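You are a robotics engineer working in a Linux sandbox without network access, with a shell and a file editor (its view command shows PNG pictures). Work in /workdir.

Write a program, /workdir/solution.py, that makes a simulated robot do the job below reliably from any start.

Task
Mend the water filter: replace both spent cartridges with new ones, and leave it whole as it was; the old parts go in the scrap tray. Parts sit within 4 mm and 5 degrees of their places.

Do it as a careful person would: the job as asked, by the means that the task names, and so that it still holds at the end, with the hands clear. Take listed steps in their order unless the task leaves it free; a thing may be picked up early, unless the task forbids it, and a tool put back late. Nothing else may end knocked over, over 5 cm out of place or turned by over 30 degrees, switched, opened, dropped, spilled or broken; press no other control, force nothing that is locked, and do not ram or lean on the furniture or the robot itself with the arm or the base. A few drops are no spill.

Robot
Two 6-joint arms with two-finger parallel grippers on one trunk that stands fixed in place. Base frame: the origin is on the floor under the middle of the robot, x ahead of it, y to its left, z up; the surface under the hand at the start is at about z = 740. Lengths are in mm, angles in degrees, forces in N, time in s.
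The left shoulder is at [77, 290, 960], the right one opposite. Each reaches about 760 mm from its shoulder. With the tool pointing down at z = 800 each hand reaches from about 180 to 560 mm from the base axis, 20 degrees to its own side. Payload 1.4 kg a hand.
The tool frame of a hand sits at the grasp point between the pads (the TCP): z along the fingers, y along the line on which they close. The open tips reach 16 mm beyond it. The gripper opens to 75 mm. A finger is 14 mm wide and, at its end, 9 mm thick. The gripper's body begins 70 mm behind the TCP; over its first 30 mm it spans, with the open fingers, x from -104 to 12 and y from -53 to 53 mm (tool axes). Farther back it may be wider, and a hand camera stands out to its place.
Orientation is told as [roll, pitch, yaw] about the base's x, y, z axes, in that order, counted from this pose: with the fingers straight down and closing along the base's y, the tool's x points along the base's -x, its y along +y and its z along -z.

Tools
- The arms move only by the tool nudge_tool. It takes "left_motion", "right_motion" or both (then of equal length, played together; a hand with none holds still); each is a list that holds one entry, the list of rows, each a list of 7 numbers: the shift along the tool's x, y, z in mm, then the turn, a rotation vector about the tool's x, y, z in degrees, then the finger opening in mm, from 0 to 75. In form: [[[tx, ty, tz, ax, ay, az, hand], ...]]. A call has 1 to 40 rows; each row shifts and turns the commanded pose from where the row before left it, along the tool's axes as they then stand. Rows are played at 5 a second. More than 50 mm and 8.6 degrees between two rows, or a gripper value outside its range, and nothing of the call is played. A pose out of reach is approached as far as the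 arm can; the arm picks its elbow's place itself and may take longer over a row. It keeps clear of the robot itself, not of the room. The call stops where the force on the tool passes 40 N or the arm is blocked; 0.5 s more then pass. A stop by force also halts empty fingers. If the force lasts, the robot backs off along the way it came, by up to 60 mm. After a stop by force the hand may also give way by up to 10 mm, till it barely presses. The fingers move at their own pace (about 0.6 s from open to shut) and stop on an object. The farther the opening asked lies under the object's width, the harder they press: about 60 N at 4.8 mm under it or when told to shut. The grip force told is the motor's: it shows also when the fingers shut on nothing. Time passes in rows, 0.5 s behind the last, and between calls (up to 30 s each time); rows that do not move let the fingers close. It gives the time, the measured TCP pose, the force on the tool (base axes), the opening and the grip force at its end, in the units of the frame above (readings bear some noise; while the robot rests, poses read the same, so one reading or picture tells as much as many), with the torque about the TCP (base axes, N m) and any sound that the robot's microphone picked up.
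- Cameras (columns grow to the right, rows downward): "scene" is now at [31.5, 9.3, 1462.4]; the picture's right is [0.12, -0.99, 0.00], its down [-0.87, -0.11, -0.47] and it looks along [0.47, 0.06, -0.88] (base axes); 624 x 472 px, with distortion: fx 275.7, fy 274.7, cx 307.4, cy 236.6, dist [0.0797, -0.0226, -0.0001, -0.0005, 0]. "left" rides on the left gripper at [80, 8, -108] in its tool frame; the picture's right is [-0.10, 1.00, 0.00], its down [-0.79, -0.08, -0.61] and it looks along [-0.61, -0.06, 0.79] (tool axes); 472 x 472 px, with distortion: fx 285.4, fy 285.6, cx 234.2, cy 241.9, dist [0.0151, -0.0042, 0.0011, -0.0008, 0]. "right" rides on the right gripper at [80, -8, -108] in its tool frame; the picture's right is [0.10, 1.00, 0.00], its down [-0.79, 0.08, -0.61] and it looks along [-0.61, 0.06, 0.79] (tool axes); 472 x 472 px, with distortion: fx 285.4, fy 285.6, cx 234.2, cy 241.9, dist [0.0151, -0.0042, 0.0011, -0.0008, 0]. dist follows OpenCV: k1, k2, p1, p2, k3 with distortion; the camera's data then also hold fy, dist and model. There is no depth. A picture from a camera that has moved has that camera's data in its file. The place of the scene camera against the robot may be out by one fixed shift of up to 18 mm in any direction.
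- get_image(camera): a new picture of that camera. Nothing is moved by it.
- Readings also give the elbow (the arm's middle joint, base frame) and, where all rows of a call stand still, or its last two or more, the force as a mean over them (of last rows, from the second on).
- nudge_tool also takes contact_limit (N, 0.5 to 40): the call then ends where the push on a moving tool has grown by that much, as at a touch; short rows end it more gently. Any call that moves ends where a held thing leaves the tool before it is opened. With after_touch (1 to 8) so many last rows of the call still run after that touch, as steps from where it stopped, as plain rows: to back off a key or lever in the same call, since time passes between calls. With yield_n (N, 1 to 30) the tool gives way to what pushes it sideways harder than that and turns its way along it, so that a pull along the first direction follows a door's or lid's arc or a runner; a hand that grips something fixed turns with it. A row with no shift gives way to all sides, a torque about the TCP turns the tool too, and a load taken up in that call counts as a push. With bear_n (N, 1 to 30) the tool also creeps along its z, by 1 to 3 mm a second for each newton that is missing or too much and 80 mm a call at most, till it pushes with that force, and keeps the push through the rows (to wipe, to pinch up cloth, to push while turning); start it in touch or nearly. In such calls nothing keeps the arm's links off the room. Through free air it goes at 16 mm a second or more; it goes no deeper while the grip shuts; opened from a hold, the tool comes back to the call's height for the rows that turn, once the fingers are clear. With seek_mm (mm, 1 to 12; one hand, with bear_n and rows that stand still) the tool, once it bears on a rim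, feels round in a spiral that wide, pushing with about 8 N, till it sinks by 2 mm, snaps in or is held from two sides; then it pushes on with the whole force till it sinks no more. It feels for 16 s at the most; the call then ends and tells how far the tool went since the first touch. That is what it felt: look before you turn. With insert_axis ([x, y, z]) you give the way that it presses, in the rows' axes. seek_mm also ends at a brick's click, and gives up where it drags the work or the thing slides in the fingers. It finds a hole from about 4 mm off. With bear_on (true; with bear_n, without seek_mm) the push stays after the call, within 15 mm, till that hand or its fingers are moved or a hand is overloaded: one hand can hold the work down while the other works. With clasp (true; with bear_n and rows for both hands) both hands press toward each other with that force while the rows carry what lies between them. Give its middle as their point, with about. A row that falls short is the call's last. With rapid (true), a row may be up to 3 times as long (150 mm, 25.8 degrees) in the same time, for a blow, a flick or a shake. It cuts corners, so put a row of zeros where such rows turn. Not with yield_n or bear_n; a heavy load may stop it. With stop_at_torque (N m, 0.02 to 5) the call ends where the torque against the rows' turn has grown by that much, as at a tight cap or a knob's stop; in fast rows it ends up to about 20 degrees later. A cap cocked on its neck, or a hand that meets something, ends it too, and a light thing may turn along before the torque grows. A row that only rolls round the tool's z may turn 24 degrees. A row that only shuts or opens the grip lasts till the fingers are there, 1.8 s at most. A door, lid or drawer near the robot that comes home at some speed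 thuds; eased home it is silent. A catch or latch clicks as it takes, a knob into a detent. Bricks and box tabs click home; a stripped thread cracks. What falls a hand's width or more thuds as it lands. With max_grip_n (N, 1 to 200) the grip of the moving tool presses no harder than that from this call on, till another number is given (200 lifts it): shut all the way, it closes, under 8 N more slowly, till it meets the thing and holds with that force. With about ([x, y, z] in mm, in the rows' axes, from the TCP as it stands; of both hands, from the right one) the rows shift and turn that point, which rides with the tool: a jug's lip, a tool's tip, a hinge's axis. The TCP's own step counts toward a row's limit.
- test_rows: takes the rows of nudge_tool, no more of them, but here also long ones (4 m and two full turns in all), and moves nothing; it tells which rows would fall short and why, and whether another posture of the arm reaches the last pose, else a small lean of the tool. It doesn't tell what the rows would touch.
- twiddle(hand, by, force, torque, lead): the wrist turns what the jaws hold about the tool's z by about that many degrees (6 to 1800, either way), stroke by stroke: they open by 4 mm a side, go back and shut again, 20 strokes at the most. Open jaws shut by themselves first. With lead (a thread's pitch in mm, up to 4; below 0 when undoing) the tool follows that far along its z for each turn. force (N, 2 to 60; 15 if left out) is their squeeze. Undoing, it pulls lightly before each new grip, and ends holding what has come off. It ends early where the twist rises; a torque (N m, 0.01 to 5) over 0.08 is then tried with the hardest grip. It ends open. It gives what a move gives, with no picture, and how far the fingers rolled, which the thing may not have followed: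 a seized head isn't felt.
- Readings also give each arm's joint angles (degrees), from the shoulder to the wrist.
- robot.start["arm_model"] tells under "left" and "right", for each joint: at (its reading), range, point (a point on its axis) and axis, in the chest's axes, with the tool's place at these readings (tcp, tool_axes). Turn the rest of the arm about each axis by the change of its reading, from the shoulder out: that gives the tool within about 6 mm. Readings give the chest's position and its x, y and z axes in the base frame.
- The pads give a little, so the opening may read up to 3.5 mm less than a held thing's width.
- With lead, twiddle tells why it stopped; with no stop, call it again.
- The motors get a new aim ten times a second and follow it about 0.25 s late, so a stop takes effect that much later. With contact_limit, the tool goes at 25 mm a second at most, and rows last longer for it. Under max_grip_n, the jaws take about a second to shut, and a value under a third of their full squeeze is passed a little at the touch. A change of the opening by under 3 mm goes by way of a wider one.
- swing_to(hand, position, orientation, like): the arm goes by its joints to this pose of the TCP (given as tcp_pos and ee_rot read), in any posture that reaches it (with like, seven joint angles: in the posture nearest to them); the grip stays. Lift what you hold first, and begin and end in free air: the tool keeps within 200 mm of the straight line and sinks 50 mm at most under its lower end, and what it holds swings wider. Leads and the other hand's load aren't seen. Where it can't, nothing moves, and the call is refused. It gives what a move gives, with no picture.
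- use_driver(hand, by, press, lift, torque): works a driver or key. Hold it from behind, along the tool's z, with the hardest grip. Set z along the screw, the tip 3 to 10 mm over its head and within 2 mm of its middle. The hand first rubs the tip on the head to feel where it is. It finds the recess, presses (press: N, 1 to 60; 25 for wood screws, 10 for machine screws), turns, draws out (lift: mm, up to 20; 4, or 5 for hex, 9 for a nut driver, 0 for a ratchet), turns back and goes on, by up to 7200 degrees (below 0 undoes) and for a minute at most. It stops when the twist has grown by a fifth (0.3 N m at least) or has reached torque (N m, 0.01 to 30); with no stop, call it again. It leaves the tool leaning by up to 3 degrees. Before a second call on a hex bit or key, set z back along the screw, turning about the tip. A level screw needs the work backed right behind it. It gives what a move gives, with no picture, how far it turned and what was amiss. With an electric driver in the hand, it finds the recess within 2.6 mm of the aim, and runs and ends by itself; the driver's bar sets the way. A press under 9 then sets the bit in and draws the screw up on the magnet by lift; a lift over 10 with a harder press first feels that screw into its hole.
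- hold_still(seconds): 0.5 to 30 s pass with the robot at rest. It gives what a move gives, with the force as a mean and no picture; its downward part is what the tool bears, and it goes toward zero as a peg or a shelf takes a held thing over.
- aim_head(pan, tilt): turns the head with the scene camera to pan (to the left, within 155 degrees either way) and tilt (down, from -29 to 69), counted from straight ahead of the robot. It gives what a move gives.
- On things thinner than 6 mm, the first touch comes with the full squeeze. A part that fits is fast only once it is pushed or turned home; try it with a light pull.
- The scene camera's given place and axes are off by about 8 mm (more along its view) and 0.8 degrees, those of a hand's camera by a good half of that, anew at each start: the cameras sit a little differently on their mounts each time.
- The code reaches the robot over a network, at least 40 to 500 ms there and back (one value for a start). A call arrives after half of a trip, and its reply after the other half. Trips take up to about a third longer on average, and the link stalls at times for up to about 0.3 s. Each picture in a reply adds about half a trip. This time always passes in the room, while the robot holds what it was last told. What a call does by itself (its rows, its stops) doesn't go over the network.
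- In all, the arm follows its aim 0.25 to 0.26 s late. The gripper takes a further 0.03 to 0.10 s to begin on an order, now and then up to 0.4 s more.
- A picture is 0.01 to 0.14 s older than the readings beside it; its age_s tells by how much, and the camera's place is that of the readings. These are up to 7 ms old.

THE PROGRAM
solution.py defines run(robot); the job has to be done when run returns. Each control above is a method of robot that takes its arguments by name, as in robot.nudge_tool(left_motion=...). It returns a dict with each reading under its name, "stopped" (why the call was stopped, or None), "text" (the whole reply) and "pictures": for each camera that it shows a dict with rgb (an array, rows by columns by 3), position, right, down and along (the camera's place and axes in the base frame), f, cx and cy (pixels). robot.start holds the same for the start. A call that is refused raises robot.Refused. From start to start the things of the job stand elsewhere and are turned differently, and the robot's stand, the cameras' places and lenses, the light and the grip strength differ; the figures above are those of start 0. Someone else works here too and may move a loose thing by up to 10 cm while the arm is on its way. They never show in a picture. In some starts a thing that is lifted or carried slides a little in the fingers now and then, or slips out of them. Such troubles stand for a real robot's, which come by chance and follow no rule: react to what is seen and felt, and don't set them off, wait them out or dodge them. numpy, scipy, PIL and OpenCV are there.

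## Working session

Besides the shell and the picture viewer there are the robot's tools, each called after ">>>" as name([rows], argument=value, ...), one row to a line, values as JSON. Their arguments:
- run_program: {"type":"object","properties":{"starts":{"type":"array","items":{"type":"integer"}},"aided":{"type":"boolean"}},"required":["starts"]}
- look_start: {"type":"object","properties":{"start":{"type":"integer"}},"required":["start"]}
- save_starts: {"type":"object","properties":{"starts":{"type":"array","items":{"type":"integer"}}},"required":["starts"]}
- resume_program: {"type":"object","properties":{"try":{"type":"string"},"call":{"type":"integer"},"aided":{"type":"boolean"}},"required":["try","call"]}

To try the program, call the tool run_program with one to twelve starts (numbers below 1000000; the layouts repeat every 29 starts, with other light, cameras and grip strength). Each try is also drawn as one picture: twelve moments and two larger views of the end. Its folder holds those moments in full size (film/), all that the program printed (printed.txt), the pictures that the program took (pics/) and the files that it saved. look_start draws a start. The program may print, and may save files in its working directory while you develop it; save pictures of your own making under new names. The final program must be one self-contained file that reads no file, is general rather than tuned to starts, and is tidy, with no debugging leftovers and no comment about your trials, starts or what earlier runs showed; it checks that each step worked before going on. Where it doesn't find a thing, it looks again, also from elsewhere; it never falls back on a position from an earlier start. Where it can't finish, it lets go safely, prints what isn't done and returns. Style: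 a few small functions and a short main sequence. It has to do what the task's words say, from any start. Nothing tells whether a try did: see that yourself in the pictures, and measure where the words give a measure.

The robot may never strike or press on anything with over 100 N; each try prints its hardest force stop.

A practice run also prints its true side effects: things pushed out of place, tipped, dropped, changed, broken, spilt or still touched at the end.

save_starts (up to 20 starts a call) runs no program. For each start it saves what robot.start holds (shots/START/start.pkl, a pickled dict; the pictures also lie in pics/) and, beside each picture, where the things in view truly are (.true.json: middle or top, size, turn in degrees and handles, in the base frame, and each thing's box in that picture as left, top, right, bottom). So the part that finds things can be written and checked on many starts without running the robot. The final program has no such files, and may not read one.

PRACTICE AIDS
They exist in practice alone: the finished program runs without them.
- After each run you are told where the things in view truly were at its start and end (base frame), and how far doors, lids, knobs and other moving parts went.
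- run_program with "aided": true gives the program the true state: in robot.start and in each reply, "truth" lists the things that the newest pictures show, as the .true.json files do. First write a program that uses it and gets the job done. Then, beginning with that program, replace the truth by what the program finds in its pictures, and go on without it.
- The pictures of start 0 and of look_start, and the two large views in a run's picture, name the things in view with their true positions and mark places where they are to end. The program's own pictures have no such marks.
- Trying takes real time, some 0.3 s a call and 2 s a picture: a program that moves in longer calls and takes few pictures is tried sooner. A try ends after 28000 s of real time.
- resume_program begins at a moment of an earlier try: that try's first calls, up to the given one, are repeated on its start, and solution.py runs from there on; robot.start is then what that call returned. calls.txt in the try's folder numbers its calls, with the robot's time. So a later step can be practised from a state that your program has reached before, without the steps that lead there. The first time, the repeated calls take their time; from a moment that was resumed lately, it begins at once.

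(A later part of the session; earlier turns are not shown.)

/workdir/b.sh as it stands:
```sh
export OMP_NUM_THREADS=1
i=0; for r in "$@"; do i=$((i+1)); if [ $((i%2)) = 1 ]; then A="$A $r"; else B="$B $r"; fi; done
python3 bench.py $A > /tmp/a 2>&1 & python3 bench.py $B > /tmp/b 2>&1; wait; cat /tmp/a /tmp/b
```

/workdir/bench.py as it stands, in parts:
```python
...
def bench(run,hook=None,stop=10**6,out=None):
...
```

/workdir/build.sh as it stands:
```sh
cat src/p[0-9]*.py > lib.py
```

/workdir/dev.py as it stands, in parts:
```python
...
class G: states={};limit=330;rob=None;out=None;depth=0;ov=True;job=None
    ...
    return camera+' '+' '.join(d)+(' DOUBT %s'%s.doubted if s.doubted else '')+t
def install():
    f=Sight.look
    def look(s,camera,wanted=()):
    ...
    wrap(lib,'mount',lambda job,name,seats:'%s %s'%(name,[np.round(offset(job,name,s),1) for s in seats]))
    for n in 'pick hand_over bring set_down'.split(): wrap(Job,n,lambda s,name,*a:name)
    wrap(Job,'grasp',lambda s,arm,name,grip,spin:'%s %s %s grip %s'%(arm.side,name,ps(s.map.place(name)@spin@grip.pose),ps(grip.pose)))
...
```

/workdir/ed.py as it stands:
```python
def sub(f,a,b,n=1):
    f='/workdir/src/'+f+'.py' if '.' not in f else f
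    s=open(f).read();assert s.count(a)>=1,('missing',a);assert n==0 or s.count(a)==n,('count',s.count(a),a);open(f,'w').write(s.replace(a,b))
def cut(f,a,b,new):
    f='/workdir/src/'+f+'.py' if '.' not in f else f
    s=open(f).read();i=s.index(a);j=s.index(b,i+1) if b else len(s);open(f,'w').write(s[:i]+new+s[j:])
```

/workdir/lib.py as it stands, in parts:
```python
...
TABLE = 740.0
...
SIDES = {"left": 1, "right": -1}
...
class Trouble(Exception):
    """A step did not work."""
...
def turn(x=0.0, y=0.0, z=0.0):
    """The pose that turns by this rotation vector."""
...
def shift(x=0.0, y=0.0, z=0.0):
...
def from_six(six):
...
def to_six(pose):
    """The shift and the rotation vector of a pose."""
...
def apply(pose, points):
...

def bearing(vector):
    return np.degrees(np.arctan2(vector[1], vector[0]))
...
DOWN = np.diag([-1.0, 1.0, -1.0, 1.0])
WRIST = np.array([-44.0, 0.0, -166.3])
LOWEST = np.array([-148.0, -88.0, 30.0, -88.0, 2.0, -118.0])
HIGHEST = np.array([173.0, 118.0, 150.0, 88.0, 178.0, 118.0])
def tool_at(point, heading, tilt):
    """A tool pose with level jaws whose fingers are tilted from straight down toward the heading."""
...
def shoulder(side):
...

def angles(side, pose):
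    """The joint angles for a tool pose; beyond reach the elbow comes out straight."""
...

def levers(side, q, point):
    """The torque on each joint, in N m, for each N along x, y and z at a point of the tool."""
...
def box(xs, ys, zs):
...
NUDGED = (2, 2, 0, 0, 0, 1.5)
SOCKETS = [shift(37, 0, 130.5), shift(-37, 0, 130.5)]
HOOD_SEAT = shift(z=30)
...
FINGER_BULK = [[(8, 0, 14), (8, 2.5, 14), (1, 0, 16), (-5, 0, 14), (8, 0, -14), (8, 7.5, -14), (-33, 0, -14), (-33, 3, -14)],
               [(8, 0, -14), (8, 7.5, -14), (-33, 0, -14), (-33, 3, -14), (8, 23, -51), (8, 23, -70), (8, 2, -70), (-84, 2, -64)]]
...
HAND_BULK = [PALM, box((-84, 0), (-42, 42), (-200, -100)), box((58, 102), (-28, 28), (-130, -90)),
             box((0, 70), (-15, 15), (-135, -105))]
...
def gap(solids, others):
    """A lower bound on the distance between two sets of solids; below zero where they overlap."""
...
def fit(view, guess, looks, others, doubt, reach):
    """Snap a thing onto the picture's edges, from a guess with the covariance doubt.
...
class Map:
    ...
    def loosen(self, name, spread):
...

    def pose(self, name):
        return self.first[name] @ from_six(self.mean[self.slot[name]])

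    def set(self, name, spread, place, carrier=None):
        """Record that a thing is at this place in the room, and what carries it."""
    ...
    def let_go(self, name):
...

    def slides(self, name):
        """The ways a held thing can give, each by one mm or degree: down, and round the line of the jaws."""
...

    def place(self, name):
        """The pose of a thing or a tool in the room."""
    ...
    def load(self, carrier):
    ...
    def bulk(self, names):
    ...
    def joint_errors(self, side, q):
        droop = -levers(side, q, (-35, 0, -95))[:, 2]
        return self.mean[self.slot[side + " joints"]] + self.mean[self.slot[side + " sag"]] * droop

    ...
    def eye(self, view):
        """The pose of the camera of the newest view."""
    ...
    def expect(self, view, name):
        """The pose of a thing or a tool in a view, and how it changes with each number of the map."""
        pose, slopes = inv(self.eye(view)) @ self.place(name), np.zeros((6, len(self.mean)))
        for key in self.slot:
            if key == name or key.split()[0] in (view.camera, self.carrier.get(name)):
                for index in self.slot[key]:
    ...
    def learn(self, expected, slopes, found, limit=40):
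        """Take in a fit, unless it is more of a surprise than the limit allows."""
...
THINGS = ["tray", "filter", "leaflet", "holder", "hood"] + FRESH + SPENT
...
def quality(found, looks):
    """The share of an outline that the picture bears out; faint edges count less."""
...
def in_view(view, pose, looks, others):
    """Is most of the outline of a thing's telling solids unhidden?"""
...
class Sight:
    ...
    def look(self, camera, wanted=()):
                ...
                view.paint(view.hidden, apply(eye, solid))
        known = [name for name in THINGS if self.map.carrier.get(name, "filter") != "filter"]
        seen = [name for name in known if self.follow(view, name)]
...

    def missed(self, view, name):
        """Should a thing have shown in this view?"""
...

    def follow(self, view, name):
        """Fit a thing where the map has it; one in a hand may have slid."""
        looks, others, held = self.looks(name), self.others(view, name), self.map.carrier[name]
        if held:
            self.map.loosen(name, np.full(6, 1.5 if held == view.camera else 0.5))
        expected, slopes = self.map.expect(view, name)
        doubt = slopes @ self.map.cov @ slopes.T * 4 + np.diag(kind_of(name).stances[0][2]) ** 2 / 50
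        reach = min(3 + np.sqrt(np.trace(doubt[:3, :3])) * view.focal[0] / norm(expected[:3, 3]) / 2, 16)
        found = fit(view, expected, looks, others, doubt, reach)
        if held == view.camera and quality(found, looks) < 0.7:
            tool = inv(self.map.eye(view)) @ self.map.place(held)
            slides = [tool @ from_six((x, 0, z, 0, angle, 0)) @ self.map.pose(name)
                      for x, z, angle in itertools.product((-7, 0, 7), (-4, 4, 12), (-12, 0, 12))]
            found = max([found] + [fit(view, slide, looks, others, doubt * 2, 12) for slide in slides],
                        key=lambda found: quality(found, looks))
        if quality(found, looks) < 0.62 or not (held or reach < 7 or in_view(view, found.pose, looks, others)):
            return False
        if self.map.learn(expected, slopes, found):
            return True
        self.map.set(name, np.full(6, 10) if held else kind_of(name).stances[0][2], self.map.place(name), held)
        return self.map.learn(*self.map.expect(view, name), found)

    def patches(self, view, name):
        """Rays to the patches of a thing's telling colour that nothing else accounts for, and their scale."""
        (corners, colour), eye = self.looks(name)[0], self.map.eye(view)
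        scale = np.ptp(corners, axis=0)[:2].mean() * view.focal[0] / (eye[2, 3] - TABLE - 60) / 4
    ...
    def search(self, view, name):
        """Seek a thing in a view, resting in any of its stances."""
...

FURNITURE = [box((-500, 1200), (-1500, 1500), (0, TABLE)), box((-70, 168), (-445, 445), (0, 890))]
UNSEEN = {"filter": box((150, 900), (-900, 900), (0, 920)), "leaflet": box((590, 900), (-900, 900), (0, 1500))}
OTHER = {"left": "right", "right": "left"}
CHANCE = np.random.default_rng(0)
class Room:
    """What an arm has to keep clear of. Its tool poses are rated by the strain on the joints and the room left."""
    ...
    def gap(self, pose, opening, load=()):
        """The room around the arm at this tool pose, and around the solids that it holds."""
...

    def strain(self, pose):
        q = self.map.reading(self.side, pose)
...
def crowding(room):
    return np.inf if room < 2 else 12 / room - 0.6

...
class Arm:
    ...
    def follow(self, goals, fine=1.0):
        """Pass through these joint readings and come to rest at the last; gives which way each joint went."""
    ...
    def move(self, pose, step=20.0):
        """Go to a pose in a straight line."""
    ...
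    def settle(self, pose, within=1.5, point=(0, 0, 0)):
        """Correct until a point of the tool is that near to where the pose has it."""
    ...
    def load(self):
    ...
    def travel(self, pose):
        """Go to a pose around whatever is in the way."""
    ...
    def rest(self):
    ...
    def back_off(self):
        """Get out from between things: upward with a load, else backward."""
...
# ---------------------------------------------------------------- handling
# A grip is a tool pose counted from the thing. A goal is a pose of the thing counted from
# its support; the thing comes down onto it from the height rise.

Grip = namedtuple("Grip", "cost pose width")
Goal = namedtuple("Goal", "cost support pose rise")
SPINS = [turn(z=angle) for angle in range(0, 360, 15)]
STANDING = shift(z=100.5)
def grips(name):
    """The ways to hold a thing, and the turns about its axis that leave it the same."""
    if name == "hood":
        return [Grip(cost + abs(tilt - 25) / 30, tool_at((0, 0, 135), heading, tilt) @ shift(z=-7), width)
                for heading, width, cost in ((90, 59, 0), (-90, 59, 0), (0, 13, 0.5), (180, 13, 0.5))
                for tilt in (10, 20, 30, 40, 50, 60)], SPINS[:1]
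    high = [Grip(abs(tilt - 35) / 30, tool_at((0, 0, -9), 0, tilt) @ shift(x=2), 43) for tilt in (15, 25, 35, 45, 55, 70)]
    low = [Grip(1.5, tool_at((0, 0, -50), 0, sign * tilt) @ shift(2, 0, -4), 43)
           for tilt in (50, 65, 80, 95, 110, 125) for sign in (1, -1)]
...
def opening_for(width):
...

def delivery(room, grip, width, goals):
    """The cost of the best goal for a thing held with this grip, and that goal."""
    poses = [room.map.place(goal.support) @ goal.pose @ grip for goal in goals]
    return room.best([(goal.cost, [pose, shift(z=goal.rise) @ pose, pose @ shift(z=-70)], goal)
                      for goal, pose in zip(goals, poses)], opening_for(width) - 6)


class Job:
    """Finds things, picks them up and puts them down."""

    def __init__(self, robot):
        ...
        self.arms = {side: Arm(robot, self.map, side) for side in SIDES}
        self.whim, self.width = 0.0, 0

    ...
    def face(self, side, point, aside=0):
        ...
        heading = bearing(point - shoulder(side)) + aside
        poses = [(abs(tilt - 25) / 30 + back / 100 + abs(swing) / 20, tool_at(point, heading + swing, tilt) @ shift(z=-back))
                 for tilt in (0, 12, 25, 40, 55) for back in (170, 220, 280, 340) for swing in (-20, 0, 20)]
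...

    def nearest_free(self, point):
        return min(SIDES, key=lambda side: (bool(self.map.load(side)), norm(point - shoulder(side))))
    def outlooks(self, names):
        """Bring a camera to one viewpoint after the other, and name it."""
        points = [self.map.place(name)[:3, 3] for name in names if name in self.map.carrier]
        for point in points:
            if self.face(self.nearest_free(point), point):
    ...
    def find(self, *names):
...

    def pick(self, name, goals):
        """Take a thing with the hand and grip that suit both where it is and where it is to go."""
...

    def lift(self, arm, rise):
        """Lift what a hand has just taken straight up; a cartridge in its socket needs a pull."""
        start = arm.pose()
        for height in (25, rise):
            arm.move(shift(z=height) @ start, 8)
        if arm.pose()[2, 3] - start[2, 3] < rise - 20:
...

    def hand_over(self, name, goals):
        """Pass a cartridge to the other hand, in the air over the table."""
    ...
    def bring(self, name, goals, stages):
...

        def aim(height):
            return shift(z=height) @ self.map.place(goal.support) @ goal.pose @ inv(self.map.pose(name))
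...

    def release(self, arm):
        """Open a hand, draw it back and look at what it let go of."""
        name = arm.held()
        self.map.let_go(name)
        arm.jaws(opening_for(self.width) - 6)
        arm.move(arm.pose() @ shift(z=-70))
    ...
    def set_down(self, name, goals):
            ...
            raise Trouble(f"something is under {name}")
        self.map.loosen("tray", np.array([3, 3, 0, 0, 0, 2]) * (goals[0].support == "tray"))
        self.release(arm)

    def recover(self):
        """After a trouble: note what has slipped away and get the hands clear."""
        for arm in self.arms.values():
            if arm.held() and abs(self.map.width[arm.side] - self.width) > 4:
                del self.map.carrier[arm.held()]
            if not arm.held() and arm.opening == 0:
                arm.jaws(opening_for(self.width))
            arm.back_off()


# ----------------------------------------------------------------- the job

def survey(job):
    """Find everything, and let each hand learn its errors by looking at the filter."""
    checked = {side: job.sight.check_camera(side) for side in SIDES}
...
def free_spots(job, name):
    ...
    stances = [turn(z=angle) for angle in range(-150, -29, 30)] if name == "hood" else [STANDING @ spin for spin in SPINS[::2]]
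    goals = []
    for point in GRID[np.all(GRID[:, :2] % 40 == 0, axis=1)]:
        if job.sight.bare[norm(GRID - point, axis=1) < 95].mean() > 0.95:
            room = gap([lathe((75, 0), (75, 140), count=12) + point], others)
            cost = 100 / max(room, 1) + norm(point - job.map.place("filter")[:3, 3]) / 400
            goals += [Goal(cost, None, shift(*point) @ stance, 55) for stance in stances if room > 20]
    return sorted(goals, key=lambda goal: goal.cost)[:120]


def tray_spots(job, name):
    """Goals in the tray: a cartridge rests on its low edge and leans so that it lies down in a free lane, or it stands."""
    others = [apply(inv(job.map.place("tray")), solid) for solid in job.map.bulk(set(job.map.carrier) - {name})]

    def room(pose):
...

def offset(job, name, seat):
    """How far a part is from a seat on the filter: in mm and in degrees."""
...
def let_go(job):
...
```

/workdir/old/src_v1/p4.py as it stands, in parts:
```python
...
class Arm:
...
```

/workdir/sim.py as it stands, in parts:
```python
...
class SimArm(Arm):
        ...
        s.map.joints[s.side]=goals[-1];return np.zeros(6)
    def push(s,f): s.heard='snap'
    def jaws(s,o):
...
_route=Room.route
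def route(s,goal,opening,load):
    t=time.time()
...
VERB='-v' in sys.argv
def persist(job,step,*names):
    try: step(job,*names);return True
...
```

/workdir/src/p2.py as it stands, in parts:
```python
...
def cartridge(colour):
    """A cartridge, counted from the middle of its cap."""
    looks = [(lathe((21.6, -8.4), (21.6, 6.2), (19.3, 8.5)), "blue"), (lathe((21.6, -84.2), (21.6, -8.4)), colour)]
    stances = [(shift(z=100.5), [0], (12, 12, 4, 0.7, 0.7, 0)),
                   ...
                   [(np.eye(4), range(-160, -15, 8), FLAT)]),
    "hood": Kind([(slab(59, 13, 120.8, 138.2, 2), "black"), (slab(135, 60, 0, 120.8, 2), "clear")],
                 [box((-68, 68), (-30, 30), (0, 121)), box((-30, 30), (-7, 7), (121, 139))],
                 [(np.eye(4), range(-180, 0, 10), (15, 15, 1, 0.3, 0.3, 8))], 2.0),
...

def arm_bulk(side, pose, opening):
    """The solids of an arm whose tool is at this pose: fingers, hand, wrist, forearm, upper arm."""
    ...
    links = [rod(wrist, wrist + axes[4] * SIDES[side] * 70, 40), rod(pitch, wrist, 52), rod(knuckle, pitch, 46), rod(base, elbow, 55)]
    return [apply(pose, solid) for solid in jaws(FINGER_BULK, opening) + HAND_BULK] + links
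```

View /workdir/v/a.png

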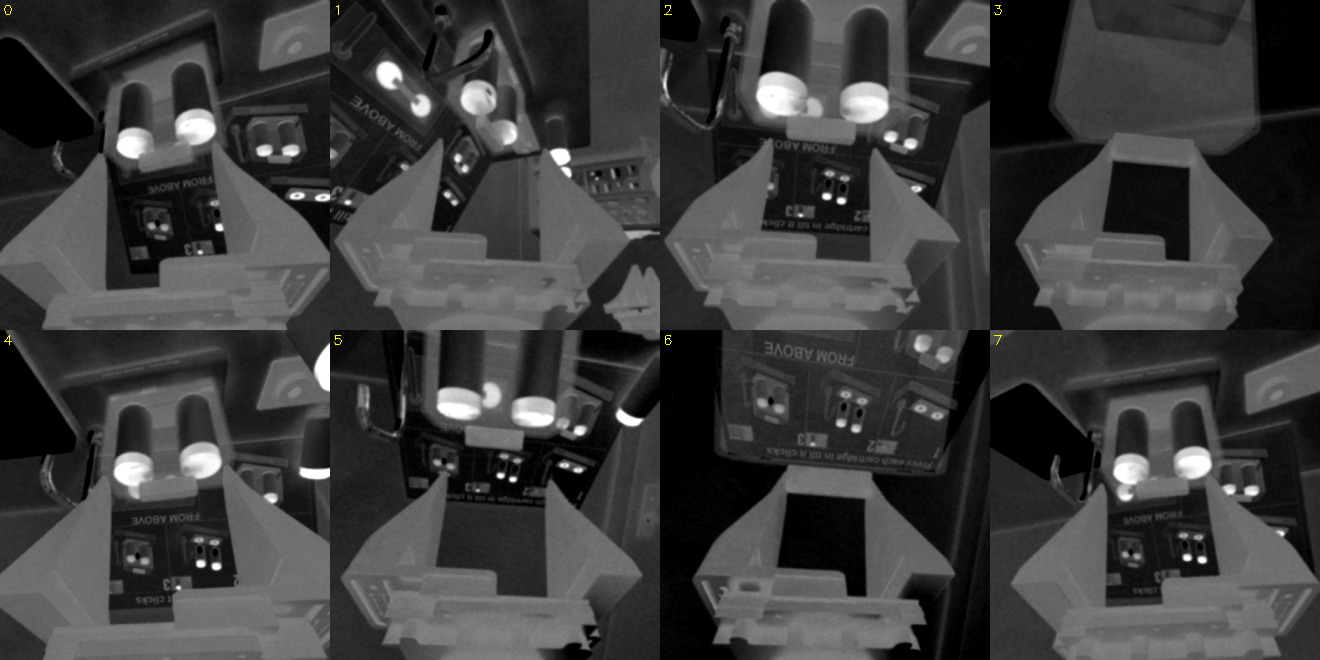

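```bash
cd /workdir && cat > e.py <<'E'
from ed import *
sub('p2','''[(lathe((21.6, -8.4), (21.6, 6.2), (19.3, 8.5)), "blue"), (lathe((21.6, -84.2), (21.6, -8.4)), colour)]''','''[(lathe((21.7, -8.1), (21.7, 5.9), (19.4, 8.4)), "blue"), (lathe((21.8, -84.7), (21.8, -8.1)), colour)]''')
sub('p2','''[(slab(59, 13, 120.8, 138.2, 2), "black"), (slab(135, 60, 0, 120.8, 2), "clear")]''','''[(slab(59, 12, 121, 139, 2), "black"), (slab(134, 58.5, 0, 119.2, 3), "clear")]''')
sub('p4','''        for key in self.slot:
            if key == name or key.split()[0] in (view.camera, self.carrier.get(name)):''','''        for key in self.slot:
            if key == name or key.split()[0] == view.camera and not self.carrier.get(name):''')
cut('p4','    def slides','    def place','''    def give(self, name, amount):
        """Allow for a held thing having given by this much: mostly downward, and round the line of the jaws."""
        pose, slot = self.pose(name), self.slot[name]
        down = -self.place(self.carrier[name])[2, :3] * (1, 0, 1)
        steps = np.array([to_six(inv(pose) @ motion @ pose) for motion in (shift(*down), turn(y=1))])
        self.cov[np.ix_(slot, slot)] += (steps.T @ steps + np.eye(6) * 0.03) * amount ** 2
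        return steps

''')
cut('p5','    def follow','    def patches','''    def follow(self, view, name):
        """Fit a thing where the map has it."""
        looks, others, held = self.looks(name), self.others(view, name), self.map.carrier[name]
        if held:
            self.map.loosen(name, np.repeat((0.2, 0.1) if held == view.camera else (3, 1), 3))
            slides = self.map.give(name, 0.7)
        expected, slopes = self.map.expect(view, name)
        doubt = slopes @ self.map.cov @ slopes.T * 4 + np.diag(kind_of(name).stances[0][2]) ** 2 / (400 if held else 50)
        reach = min(3 + np.sqrt(np.trace(doubt[:3, :3])) * view.focal[0] / norm(expected[:3, 3]) / 2, 16)
        found = fit(view, expected, looks, others, doubt, reach)
        if held and quality(found, looks) < 0.8:
            fits = [fit(view, expected @ from_six(seed @ slides), looks, others, doubt + slides.T @ slides * 30, 12)
                    for seed in itertools.product((0, 6, 13), (-12, 0, 12))]
            slid = max(fits, key=lambda slid: quality(slid, looks))
            if quality(slid, looks) > max(quality(found, looks) + 0.12, 0.62):
                self.map.give(name, 10)
                found = slid
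        if quality(found, looks) < 0.62 or not (held or reach < 7 or in_view(view, found.pose, looks, others)):
            return False
        if self.map.learn(expected, slopes, found):
            return True
        self.map.set(name, np.full(6, 4) if held else kind_of(name).stances[0][2], self.map.place(name), held)
        return self.map.learn(*self.map.expect(view, name), found)

''')
E
python3 e.py; sh build.sh; sh b.sh 016_start9 016_start22 016_start0
```

```text
016_start9 29h(0,1,-1|-0) 37h(1,1,1|0) 39h(0,-0,1|0) 54s(1,-1,-1|0) 57s(-0,-1,0|1) 64s(-0,-2,1|-1) 83s(-2,-1,-0|0) 86s(-1,-1,-2|1) 90s(-1,-1,-1|0) 113f?(-4,1,-1|0) 116f(-2,0,1|0) 120f?(-2,0,1|0) 133f?(-1,1,0|1) 136f(-2,1,1|-0) 143f(-1,1,0|-1) 150f(-2,1,1|1) 153f(-1,1,1|-1) 158f(-1,1,1|-1) 170f?(-2,1,1|1) 173f(-2,1,0|-1) 179f(-2,1,-0|-1) 189f?(-2,1,0|1) 192f(-2,2,1|-2) 200f(-1,1,-0|-2) 213f(-1,1,1|1) 214f(-2,2,2|1) 215f(-2,2,1|1) 216f(-2,2,1|2) 217f(-2,2,1|2) | doubts 21 of 46
  100s
016_start0 28h(-1,-1,-1|0) 31h(-2,-5,3|-0) 33h(-1,-5,3|0) 50s(0,-1,-0|0) 53s(-2,-2,2|-1) 59s(-2,-2,2|-1) 77s(0,-2,1|1) 80s(-1,-1,0|-1) 83s(-1,-0,1|-1) 102f(-0,2,0|0) 105f?(-1,2,-0|-0) 110f?(-1,1,-1|1) 112f?(-1,1,-1|0) 115f?(-1,0,-1|1) 122f(-2,1,-0|2) 155f(0,1,2|0) 157f(-0,1,-1|-0) 160f(-1,1,-2|-0) 161f(-1,1,-1|1) 162f(-1,2,-1|1) 163f(-1,2,-1|1) 164f(-1,2,-1|1) 166f(-1,2,-2|1) 168f(-1,2,-2|1) 170f(-1,2,-2|-0) 172f(-1,2,-2|-0) | doubts 23 of 46
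  69s
016_start22 35h(1,1,-2|-0) 38h(2,-1,0|-0) 43h(2,-2,0|-0) 68s(-1,0,-2|1) 74s(-1,-2,0|-2) 77s(-1,-2,1|-3) 97s?(-3,-2,0|0)f-3 99s?(-3,-1,-1|-0)f-3 113s(1,1,-0|-0) 116s(-0,-1,-1|0) 134s(-1,1,-1|-0) 135s(-1,1,-1|-0) 138s(-2,1,-1|-0) 149s(-0,0,-0|-1) 152s(1,0,-0|-0) 173s(-0,-0,-1|0) 174s(-0,-0,-2|0) 177s(-2,0,-1|0) 192s(-1,1,-1|-0) 195s(-0,-0,-1|-1) 208s(1,1,-1|-0) 209s(1,1,-1|-0) 212s(-0,1,-2|0) 225s(-2,2,-2|-1) 228s(-1,1,-1|-0) 241s(-1,0,-1|-0) 242s(-1,0,-1|-0) 245s(-1,0,-1|0) 259s(-3,3,-2|-1) 262s(-3,2,-2|-0) 280s(-1,1,-1|-0) 281s(-1,1,-1|-0) 285s(1,-4,0|-0) 288s(2,-4,-0|0) | doubts 54 of 70
  104s
```

```bash
cd /workdir && cat > s3.py <<'E'
from bench import *
ims=[];labs=[]
def hook(k,S,c,w):
    global d0
    if k>0: d0=set(S.doubted)
    elif S.doubted-d0 or -k in extra: ims.append(overlay(S,1));labs.append('%d %s'%(-k,S.doubted-d0))
extra=[int(a) for a in sys.argv[4:]]
bench(sys.argv[1],hook,int(sys.argv[2]))
print(labs);pickle.dump((ims,labs),open(sys.argv[3],'wb'))
E
export OMP_NUM_THREADS=1; python3 s3.py 016_start22 150 /tmp/i1 97 & python3 s3.py 016_start0 120 /tmp/i2 105 31; wait; python3 - <<'E'
import pickle;from mont import mont
a,b=[pickle.load(open(f,'rb')) for f in('/tmp/i1','/tmp/i2')]
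mont((a[0]+b[0])[:12],'v/a.png',4,.9,labels=a[1]+b[1])
E
```

```text
["85 {'holder'}", '97 set()', "103 {'spent 1'}"]
['31 set()', "41 {'tray'}", "92 {'spent 2'}", '105 set()']
```

View /workdir/v/a.png

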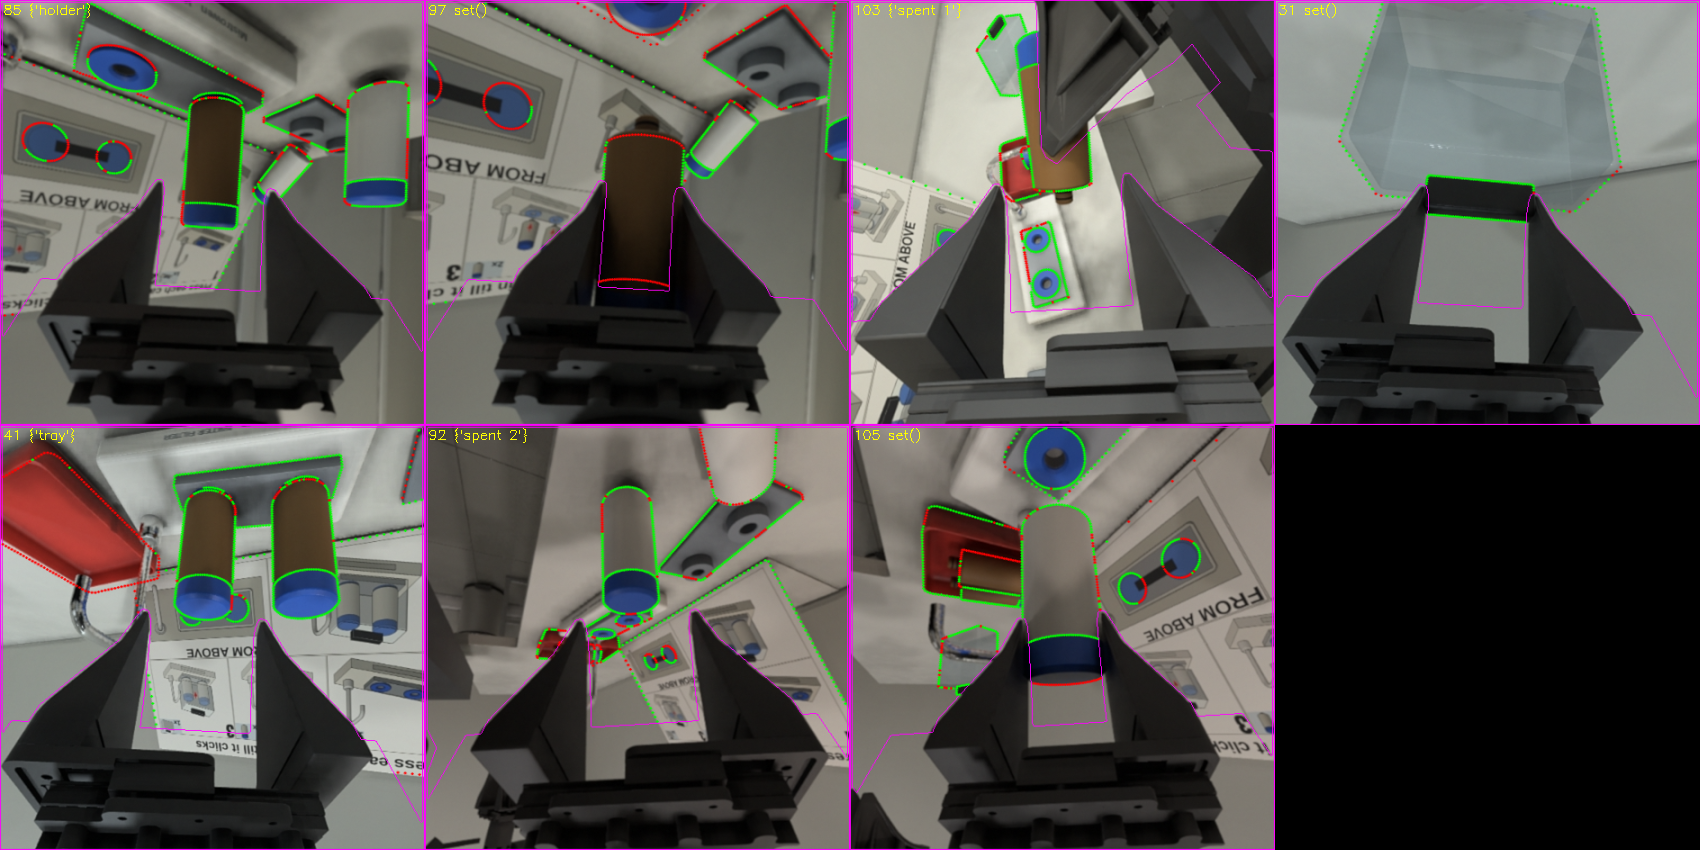

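```bash
cd /workdir && cp -r src old/src_016 && cat > e.py <<'E'
from ed import *
cut('p1','def angles','def levers','''def angles(side, poses):
    """The joint angles for one or many tool poses; beyond reach the elbow comes out straight."""
    sign, axes = SIDES[side], np.moveaxis((poses @ DOWN)[..., :3, :3], (-2, -1), (0, 1))
    x, y, z = np.moveaxis(poses[..., :3, :] @ np.r_[WRIST, 1] - shoulder(side), -1, 0)
    swing = np.arctan2(y, x)
    ahead, across = np.cos(swing) * axes[0] + np.sin(swing) * axes[1], np.cos(swing) * axes[1] - np.sin(swing) * axes[0]
    pitch = np.arctan2(ahead[2], axes[2, 2])
    out, up = np.hypot(x, y) - 20 + 74 * np.sin(pitch), z + 74 * np.cos(pitch)
    upper, fore = 264.0, np.hypot(245, 60)
    bend = np.arccos(np.clip((out ** 2 + up ** 2 - upper ** 2 - fore ** 2) / (2 * upper * fore), -1, 1))
    lift = np.arctan2(out, up) - np.arctan2(fore * np.sin(bend), upper + fore * np.cos(bend))
    elbow = bend + np.arctan2(60, 245)
    aside, roll = np.arcsin(np.clip(-across[2], -1, 1)), np.arctan2(across[0], across[1])
    return np.degrees(np.stack([-sign * swing, lift, elbow, pitch - lift - elbow + np.pi, np.pi / 2 + sign * aside, sign * roll], -1))


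''')
sub('p1','''def bearing(vector)''','''def backed(poses, *distances):
    """For each tool pose, those that lie these distances behind it."""
    return np.asarray(poses)[..., None, :, :] @ np.array([shift(z=-distance) for distance in distances])


def bearing(vector)''')
sub('p2','''def arm_bulk''','''def hand_bulk(pose, opening):
    return [apply(pose, solid) for solid in jaws(FINGER_BULK, opening) + HAND_BULK]


def arm_bulk''')
sub('p2','[apply(pose, solid) for solid in jaws(FINGER_BULK, opening) + HAND_BULK] + links','hand_bulk(pose, opening) + links')
sub('p6','box((-70, 168), (-445, 445), (0, 890))]','box((-70, 168), (-445, 445), (0, 890)),\n             box((-70, 70), (-55, 55), (0, 1500))]')
cut('p6','    def strain','    def route','''    def strain(self, poses):
        q = angles(self.side, inv(self.map.foot(self.side)) @ poses) - self.map.numbers(self.side + " joints")
        slack = np.minimum(q - LOWEST, HIGHEST - q)
        strain = (6 / (np.abs(slack) + 4)).sum(-1) + (((q[..., 4:] - (90, 0)) / (70, 140)) ** 2).sum(-1)
        return np.where(slack.min(-1) < 1.5, np.inf, strain)

    def best(self, costs, paths, opening, load=()):
        """The cheapest of several paths of tool poses, as (cost, index); the cost is infinite if none will do."""
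        costs, best = costs + self.strain(paths).max(1), (np.inf, None)
        for index in np.argsort(costs):
            room = 20.0
            for pose in paths[index]:
                if costs[index] + crowding(room) < best[0]:
                    room = min(room, self.gap(pose, opening, load))
            if costs[index] + crowding(room) < best[0]:
                best = costs[index] + crowding(room), index
        return best

''')
sub('p6','12 / room - 0.6','max(12 / room - 0.6, 0)')
sub('p4','''    def pose(self, name):
        return self.first[name] @ from_six(self.mean[self.slot[name]])''','''    def numbers(self, name):
        return self.mean[self.slot[name]]

    def pose(self, name):
        return self.first[name] @ from_six(self.numbers(name))''')
sub('p4','self.mean[self.slot[side + " joints"]] + self.mean[self.slot[side + " sag"]] * droop','self.numbers(side + " joints") + self.numbers(side + " sag") * droop')
# sight
cut('p5','        known = [name','        cells = ','''        scores = {name: self.follow(view, name) for name in THINGS if self.map.carrier.get(name, "filter") != "filter"}
        seen = [name for name in scores if scores[name] == 1]
        for name in THINGS:
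            if name not in seen and not self.map.carrier.get(name):
                missed = scores.get(name, 1) < 0.35 and self.should_show(view, name)
                self.doubted |= {name} if missed else set()
                if (name in wanted or missed) and self.search(view, name):
                    seen.append(name)
        self.doubted -= set(seen)
''')
cut('p5','    def missed','    def follow','''    def should_show(self, view, name):
        return in_view(view, inv(self.map.eye(view)) @ self.map.place(name), self.looks(name), self.others(view, name))

''')
sub('p5','"""Fit a thing where the map has it."""','"""Fit a thing where the map has it; gives 1 if it is there, else the quality of the fit."""')
sub('p5','''max(quality(found, looks) + 0.12, 0.62)''','max(quality(found, looks) + 0.12, 0.55)')
cut('p5','        if quality(found, looks) < 0.62 or','    def patches','''        if quality(found, looks) < (0.5 if held else 0.62) or not (held or reach < 7 or in_view(view, found.pose, looks, others)):
            return quality(found, looks)
        if not self.map.learn(expected, slopes, found):
            self.map.set(name, np.full(6, 4) if held else kind_of(name).stances[0][2], self.map.place(name), held)
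            return int(self.map.learn(*self.map.expect(view, name), found))
        return 1

''')
# handling
sub('p8','SPINS = [turn(z=angle) for angle in range(0, 360, 15)]','SPINS = np.array([turn(z=angle) for angle in range(0, 360, 15)])')
cut('p8','def delivery','class Job','''def delivery(room, grip, width, goals):
    """The cost of the best goal for a thing held with this grip, and its index."""
    places = {support: room.map.place(support) for support in {goal.support for goal in goals}}
    paths = backed([places[goal.support] @ goal.pose @ grip for goal in goals], 0, 70, 0)
    paths[:, 2, 2, 3] += goals[0].rise
    return room.best([goal.cost for goal in goals], paths, opening_for(width) - 6)


''')
sub('p8','self.whim, self.width = 0.0, 0','self.whim, self.width, self.hints = 0.0, 0, []')
cut('p8','        poses = [(abs(tilt - 25)','    def nearest_free','''        views = list(itertools.product((0, 12, 25, 40, 55), (170, 220, 280, 340), (-20, 0, 20)))
        poses = [tool_at(point, heading + swing, tilt) @ shift(z=-back) for tilt, back, swing in views]
        costs = np.abs(np.array(views) - (25, 0, 0)) @ (1 / 30, 1 / 100, 1 / 20)
        index = self.room(side).best(costs, backed(poses, 0, -30), 75)[1]
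        if index is not None:
            self.arms[OTHER[side]].rest()
            self.arms[side].travel(poses[index])
        return index is not None

''')
sub('p8','''for name in names if name in self.map.carrier]
''','''for name in names if name in self.map.carrier] + self.hints
''')
cut('p8','    def pick(','    def lift','''    def onward(self, side, name, goals):
        """What it costs a hand to bring a thing to its goals, for each grip."""
        room = self.room(side, name)
        return np.array([grip.cost + delivery(room, grip.pose, grip.width, goals)[0] for grip in grips(name)[0]])

    def pick(self, name, goals):
        """Take a thing with the hand and grip that suit both where it is and where it is to go."""
        self.find(name)
        rise = 135 if name == "hood" and self.map.carrier[name] else 55
        (holds, spins), options = grips(name), []
        onward = {side: self.onward(side, name, goals) for side in SIDES}
        for side in SIDES:
            room = self.room(side, name)
            for grip, direct in zip(holds, onward[side]):
                paths = backed(self.map.place(name) @ spins @ grip.pose, 0, 40, 80, 0)
                paths[:, 3, 2, 3] += rise
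                cost, index = room.best(CHANCE.random(len(spins)) * self.whim, paths, opening_for(grip.width))
                cost += min(direct, grip.passing + onward[OTHER[side]].min()) + CHANCE.random() * self.whim
                options.append((cost, side, grip, index))
        cost, side, grip, index = min(options, key=lambda option: option[0])
        if cost == np.inf:
            raise Trouble(f"no hand can take {name}")
        self.arms[OTHER[side]].rest()
        self.grasp(self.arms[side], name, grip, spins[index])
        self.lift(self.arms[side], rise)

''')
sub('p8','''        start = arm.pose()
        for height''','''        start = arm.pose()
        self.touch()
        for height''')
cut('p8','    def hand_over','        def aim(height)','''    def meeting(self, giver, taker, name, goals):
        """The best pose for a giving hand, with the grip and spin for the taking one."""
        (holds, spins), held = grips(name), self.map.pose(name)
        ours = [solid for pose in backed(np.eye(4), 0, 35) for solid in hand_bulk(pose, opening_for(43))]
        pairs = [(cost + crowding(gap(ours, hand_bulk(held @ spin @ grip.pose, opening_for(43)))), grip, spin)
                 for grip, cost in zip(holds, self.onward(taker, name, goals)) if cost < np.inf for spin in spins]
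        pairs = [pair for pair in pairs if pair[0] < np.inf]
        poses = np.array([tool_at((x, y, z), heading * SIDES[giver], tilt) @ turn(z=roll)
                          for x, y, z, heading, tilt, roll in itertools.product(
                              (340, 420), (-80, 0, 80), (990, 1050), range(-90, 1, 30), range(10, 91, 20), range(-120, 121, 30))])
        paths = backed(poses[:, None] @ np.array([held @ spin @ grip.pose for _, grip, spin in pairs]).reshape(-1, 4, 4), 0, 40, 80)
        room, own = self.room(giver), backed(poses, 0, 80)
        costs = np.array([pair[0] for pair in pairs]) + CHANCE.random(paths.shape[:2]) * self.whim
        ranks = room.strain(own).max(1) + (costs + self.room(taker).strain(paths).max(2)).min(1, initial=np.inf)
        best = np.inf, None
        for k in np.argsort(ranks)[:80]:
            if ranks[k] < best[0] - 0.5:
                first = room.best(0, own[k:k + 1], 75, self.arms[giver].load())[0]
                cost, index = Room(self.map, taker, name, poses[k]).best(costs[k] + first, paths[k], opening_for(43))
                best = (cost, (poses[k], *pairs[index][1:])) if cost < best[0] else best
        if best[0] == np.inf:
            raise Trouble(f"{name} cannot be passed to the other hand")
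        return best[1]

    def hand_over(self, name, goals):
        """Pass a cartridge to the other hand, in the air over the table."""
        giver = self.arms[self.map.carrier[name]]
        taker = self.arms[OTHER[giver.side]]
        pose, grip, spin = self.meeting(giver.side, taker.side, name, goals)
        taker.rest()
        giver.travel(pose)
        self.sight.look(giver.side)
        self.grasp(taker, name, grip, spin)
        giver.jaws(opening_for(43))
        giver.move(giver.pose() @ shift(z=-80))

    def bring(self, name, goals, stages):
        """Bring a thing down over the best of its goals, through these heights; gives the arm and its aim by height."""
        if not goals:
            raise Trouble(f"there is no place for {name}")
        if self.map.carrier.get(name) not in SIDES:
            self.pick(name, goals)
        for passes_left in (2, 1, 0):
            arm = self.arms[self.map.carrier[name]]
            self.sight.look(arm.side)
            index = delivery(self.room(arm.side), inv(self.map.pose(name)), self.width, goals)[1]
            if index is not None:
                goal = goals[index]
                break
            if not passes_left or name == "hood":
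                raise Trouble(f"{name} cannot be brought to its place")
            self.hand_over(name, goals)

''')
sub('p8','Grip = namedtuple("Grip", "cost pose width")','Grip = namedtuple("Grip", "cost pose width passing")')
sub('p8','shift(z=-7), width)','shift(z=-7), width, np.inf)')
sub('p8','@ shift(x=2), 43)','@ shift(x=2), 43, 12)')
sub('p8','shift(2, 0, -4), 43)','shift(2, 0, -4), 43, 6)')
sub('p8','# A grip is a tool pose counted from the thing. A goal is a pose of the thing counted from\n# its support; the thing comes down onto it from the height rise.','# A grip is a tool pose counted from the thing; passing is the cost of handing it on from there.\n# A goal is a pose of the thing counted from its support; it comes down onto it from the height rise.')
sub('p8','''        self.map.loosen("tray", np.array([3, 3, 0, 0, 0, 2]) * (goals[0].support == "tray"))
''','')
sub('p8','''        self.map.let_go(name)
''','''        self.touch()
        self.map.let_go(name)
''')
sub('p8','''    def release(self''','''    def touch(self):
        """Allow for the filter or the tray being nudged by a thing in a hand."""
        for name in ("filter", "tray"):
            if gap(self.map.bulk([name]), self.map.bulk([part for side in SIDES for part in self.map.load(side)])) < 15:
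                self.map.loosen(name, NUDGED)

    def release(self''')
cut('p8','    def recover',None,'''    def recover(self):
        """After a trouble: note what has slipped away and get the hands clear."""
        for arm in self.arms.values():
            if arm.opening == 0:
                arm.jaws(0)
            if arm.held() and abs(self.map.width[arm.side] - self.width) > 4:
                self.hints = [np.r_[self.map.place(arm.held())[:2, 3], TABLE + 30]]
                del self.map.carrier[arm.held()]
            if not arm.held() and arm.opening == 0:
                arm.jaws(opening_for(self.width))
            arm.back_off()


''')
# steps
cut('p9','    goals = []\n    for angle, back','def offset','''    goals = []
    for angle, back, lane in ((90, 35, 38), (-90, 35, 38), (0, 27, 50), (180, 27, 50)):
        for side, slant in itertools.product((-1, 0, 1), (50, 62, 75)):
            foot = turn(z=angle) @ shift(-back, side * lane, 4.5)
            pose, lying = (foot @ turn(y=tip) @ shift(-21.6, 0, 84) for tip in (slant, 90))
            squeeze = max(0, 2 - room(pose), -room(lying))
            cost = (75 - slant) / 40 + 2 * (side == 0) + 0.5 * (back < 30) + squeeze / 3
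            goals += [Goal(cost, "tray", pose @ spin, 55) for spin in SPINS[::12] if squeeze < 9]
    spots = [shift(x, y, 4.5) @ STANDING for x in (-37, 0, 37) for y in (-52, 0, 52)]
    return goals + [Goal(5, "tray", spot @ spin, 55) for spot in spots if room(spot) > 3 for spin in SPINS[::2]]


''')
cut('p9','def install','def persist','''def press_home(arm, aim):
    """Lower a cartridge into its socket and press ever harder; gives whether it clicked."""
    arm.heard = ""
    arm.move(aim(8), 4)
    for force in (5, 9, 13, 17, 21, 25):
        arm.push(force)
        height = arm.pose()[2, 3] - aim(0)[2, 3]
        if "snap" in arm.heard or force > 5 and height > 9.5:
            break
    arm.push(0)
    return "snap" in arm.heard or height < 1


def lower_home(arm, aim):
    """Lower the hood over the plinth; gives whether it went all the way down."""
    arm.move(aim(-6), 4)
    return arm.pose()[2, 3] - aim(0)[2, 3] < 5


def seat(job, name, seats, goals, stages, lower):
    """Bring a part onto the filter; where it lands beside its seat, try a little aside."""
    arm, aim = job.bring(name, goals, stages)
    foot = apply(job.map.pose(name), (0, 0, kind_of(name).bulk[-1][:, 2].min()))
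    for along, across in SEARCH:
        aside = shift(*apply(turn(z=bearing(arm.pose()[:3, 2])), (along, across, 0)))
        arm.move(aside @ aim(stages[-1]))
        arm.settle(aside @ aim(stages[-1]), 0.8, foot)
        if lower(arm, lambda height: aside @ aim(height)):
            job.release(arm)
            return mount(job, name, seats)
        job.touch()
        arm.move(aside @ aim(stages[-1] + 8))
        job.sight.look(arm.side)
    raise Trouble(f"{name} does not go into its place")


def install(job, name):
    job.find("filter")
    empty = [socket for socket in SOCKETS if all(offset(job, part, socket)[0] > 10 for part in job.map.load("filter"))]
    goals = [Goal(rank, "filter", socket @ spin, 55) for rank, socket in enumerate(empty) for spin in SPINS]
    seat(job, name, empty, goals, [35, 22], press_home)


def put_on_hood(job):
    job.find("filter")
    seat(job, "hood", [HOOD_SEAT], [Goal(0, "filter", HOOD_SEAT, 135)], [100, 50, 20], lower_home)


''')
sub('p9','def survey','SEARCH = [(0, 0), (-3, 0), (3, 0), (0, -3), (0, 3), (-6, 0), (6, 0)]\n\n\ndef survey')
sub('p9','# ----------------------------------------------------------------- the job\n\n','# ----------------------------------------------------------------- the job\n\n')
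sub('p2','[box((-68, 68), (-30, 30), (0, 121)), box((-30, 30), (-7, 7), (121, 139))]','[box((-30, 30), (-7, 7), (121, 139)), box((-68, 68), (-30, 30), (0, 121))]')
sub('dev.py',"'pick hand_over bring set_down'","'pick hand_over'")
sub('sim.py',"    def push(s,f): s.heard='snap'","    def push(s,f): s.heard='snap';s.move(shift(z=-8*(f>0))@s.pose())")
E
python3 e.py; sh build.sh; export OMP_NUM_THREADS=1; (timeout 280 python3 sim.py 0 1 2 3 5 > /tmp/a 2>&1 & timeout 280 python3 sim.py 18 20 21 22 23 > /tmp/b 2>&1; wait); cat /tmp/a /tmp/b | cut -c1-300 | tail -30
```

```text
0 29s rows 955 looks 50 ho:rw59 t30 h-14 ->(477,-478) t30 h-30 l0| sp:r t25 h76 ->(335,-267) t37 h90 l62| sp:r t35 h31 ->(435,-255) t15 h90 l50| fr:l t35 h-75 ->(384,-52) t35 h-74 l0| fr:lLOW t5 h141 fr:r t82 h43 ->(400,17) t15 h31 l0| ho:rw59 t30 h-30 ->(390,-17) t30 h-14 l0|
1 27s rows 968 looks 50 ho:rw59 t60 h-13 ->(594,-440) t60 h0 l0| sp:r t25 h77 ->(435,-217) t37 h90 l62| sp:r t45 h32 ->(535,-217) t17 h90 l62| fr:l t35 h0 ->(488,10) t35 h-58 l0| fr:lLOW t35 h-42 fr:r t62 h52 ->(504,81) t55 h-13 l0| ho:rw59 t60 h0 ->(491,46) t60 h-13 l0|
2 69s rows 985 looks 50 ho:rw59 t30 h8 ->(477,-478) t30 h-30 l0| sp:l t25 h-82 ->(366,-202) t37 h0 l62| sp:r t35 h53 ->(392,-278) t15 h-180 l50| fr:l t35 h0 ->(383,-33) t35 h-52 l0| fr:lLOW t4 h30 fr:r t35 h72 ->(372,38) t25 h8 l0| ho:rw59 t30 h-30 ->(376,2) t30 h8 l0|
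3 18s rows 944 looks 50 ho:rw59 t30 h6 ->(437,-518) t30 h-30 l0| sp:r t55 h-9 ->(492,-328) t5 h0 l50| sp:r t55 h36 ->(492,-252) t5 h-0 l50| fr:l t35 h-30 ->(442,-78) t35 h-54 l0| fr:lLOW t36 h-12 fr:r t62 h79 ->(433,-6) t35 h6 l0| ho:rw59 t30 h-30 ->(436,-43) t30 h6 l0|
5 10s rows 878 looks 46 ho:rw59 t30 h-1 ->(397,-598) t30 h-30 l0| sp:r t35 h-61 ->(392,-302) t15 h180 l50| sp:r t35 h44 ->(392,-378) t15 h180 l50| fr:l t35 h-15 ->(336,-155) t35 h-61 l0| fr:l t35 h-30 ->(337,-81) t35 h-61 l0| ho:rw59 t30 h-30 ->(333,-119) t30 h-1 l0|
18 34s rows 966 looks 50 ho:rw59 t30 h-1 ->(477,-478) t30 h-30 l0| sp:r t25 h89 ->(342,-278) t25 h-180 l50| sp:r t35 h44 ->(342,-202) t15 h-180 l50| fr:lLOW t4 h3 fr:r t51 h54 ->(384,-66) t15 h74 l0| fr:l t35 h-75 ->(384,11) t35 h-46 l0| ho:rw59 t30 h-30 ->(381,-27) t30 h-1 l0|
20 23s rows 877 looks 46 ho:rw59 t30 h-6 ->(517,-518) t30 h-30 l0| sp:r t25 h84 ->(342,-328) t25 h180 l50| sp:r t35 h39 ->(342,-252) t15 h-180 l50| fr:lLOW t29 h-109 ->(353,-70) t65 h-96 l0| fr:l t35 h-105 ->(359,0) t35 h-51 l0| ho:rw59 t30 h-30 ->(353,-38) t30 h-6 l0|
21 34s rows 984 looks 50 ho:rw59 t30 h32 ->(477,-478) t30 h-30 l0| sp:r t35 h-28 ->(385,-267) t27 h90 l62| sp:r t35 h47 ->(485,-255) t15 h90 l50| fr:lLOW t16 h-39 fr:r t35 h72 ->(451,-23) t25 h2 l0| fr:l t35 h-15 ->(412,41) t35 h-43 l0| ho:rw59 t30 h-30 ->(430,6) t30 h32 l0|
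22 17s rows 884 looks 46 ho:rw59 t60 h2 ->(594,-400) t60 h0 l0| sp:r t70 h-13 ->(492,-178) t20 h-0 l50| sp:r t55 h32 ->(492,-102) t5 h-0 l50| fr:lLOW t17 h6 ->(507,50) t65 h-43 l0| fr:l t35 h-15 ->(506,121) t35 h-13 l0| ho:rw59 t60 h0 ->(503,84) t60 h2 l0|
23 16s rows 888 looks 46 ho:rw59 t50 h-1 ->(595,-400) t50 h0 l0| sp:r t25 h89 ->(435,-167) t37 h90 l62| sp:r t35 h44 ->(535,-167) t27 h90 l62| fr:l t35 h-30 ->(439,50) t35 h-61 l0| fr:lLOW t21 h-1 ->(438,127) t65 h-61 l0| ho:rw59 t50 h0 ->(435,86) t50 h-1 l0|
```

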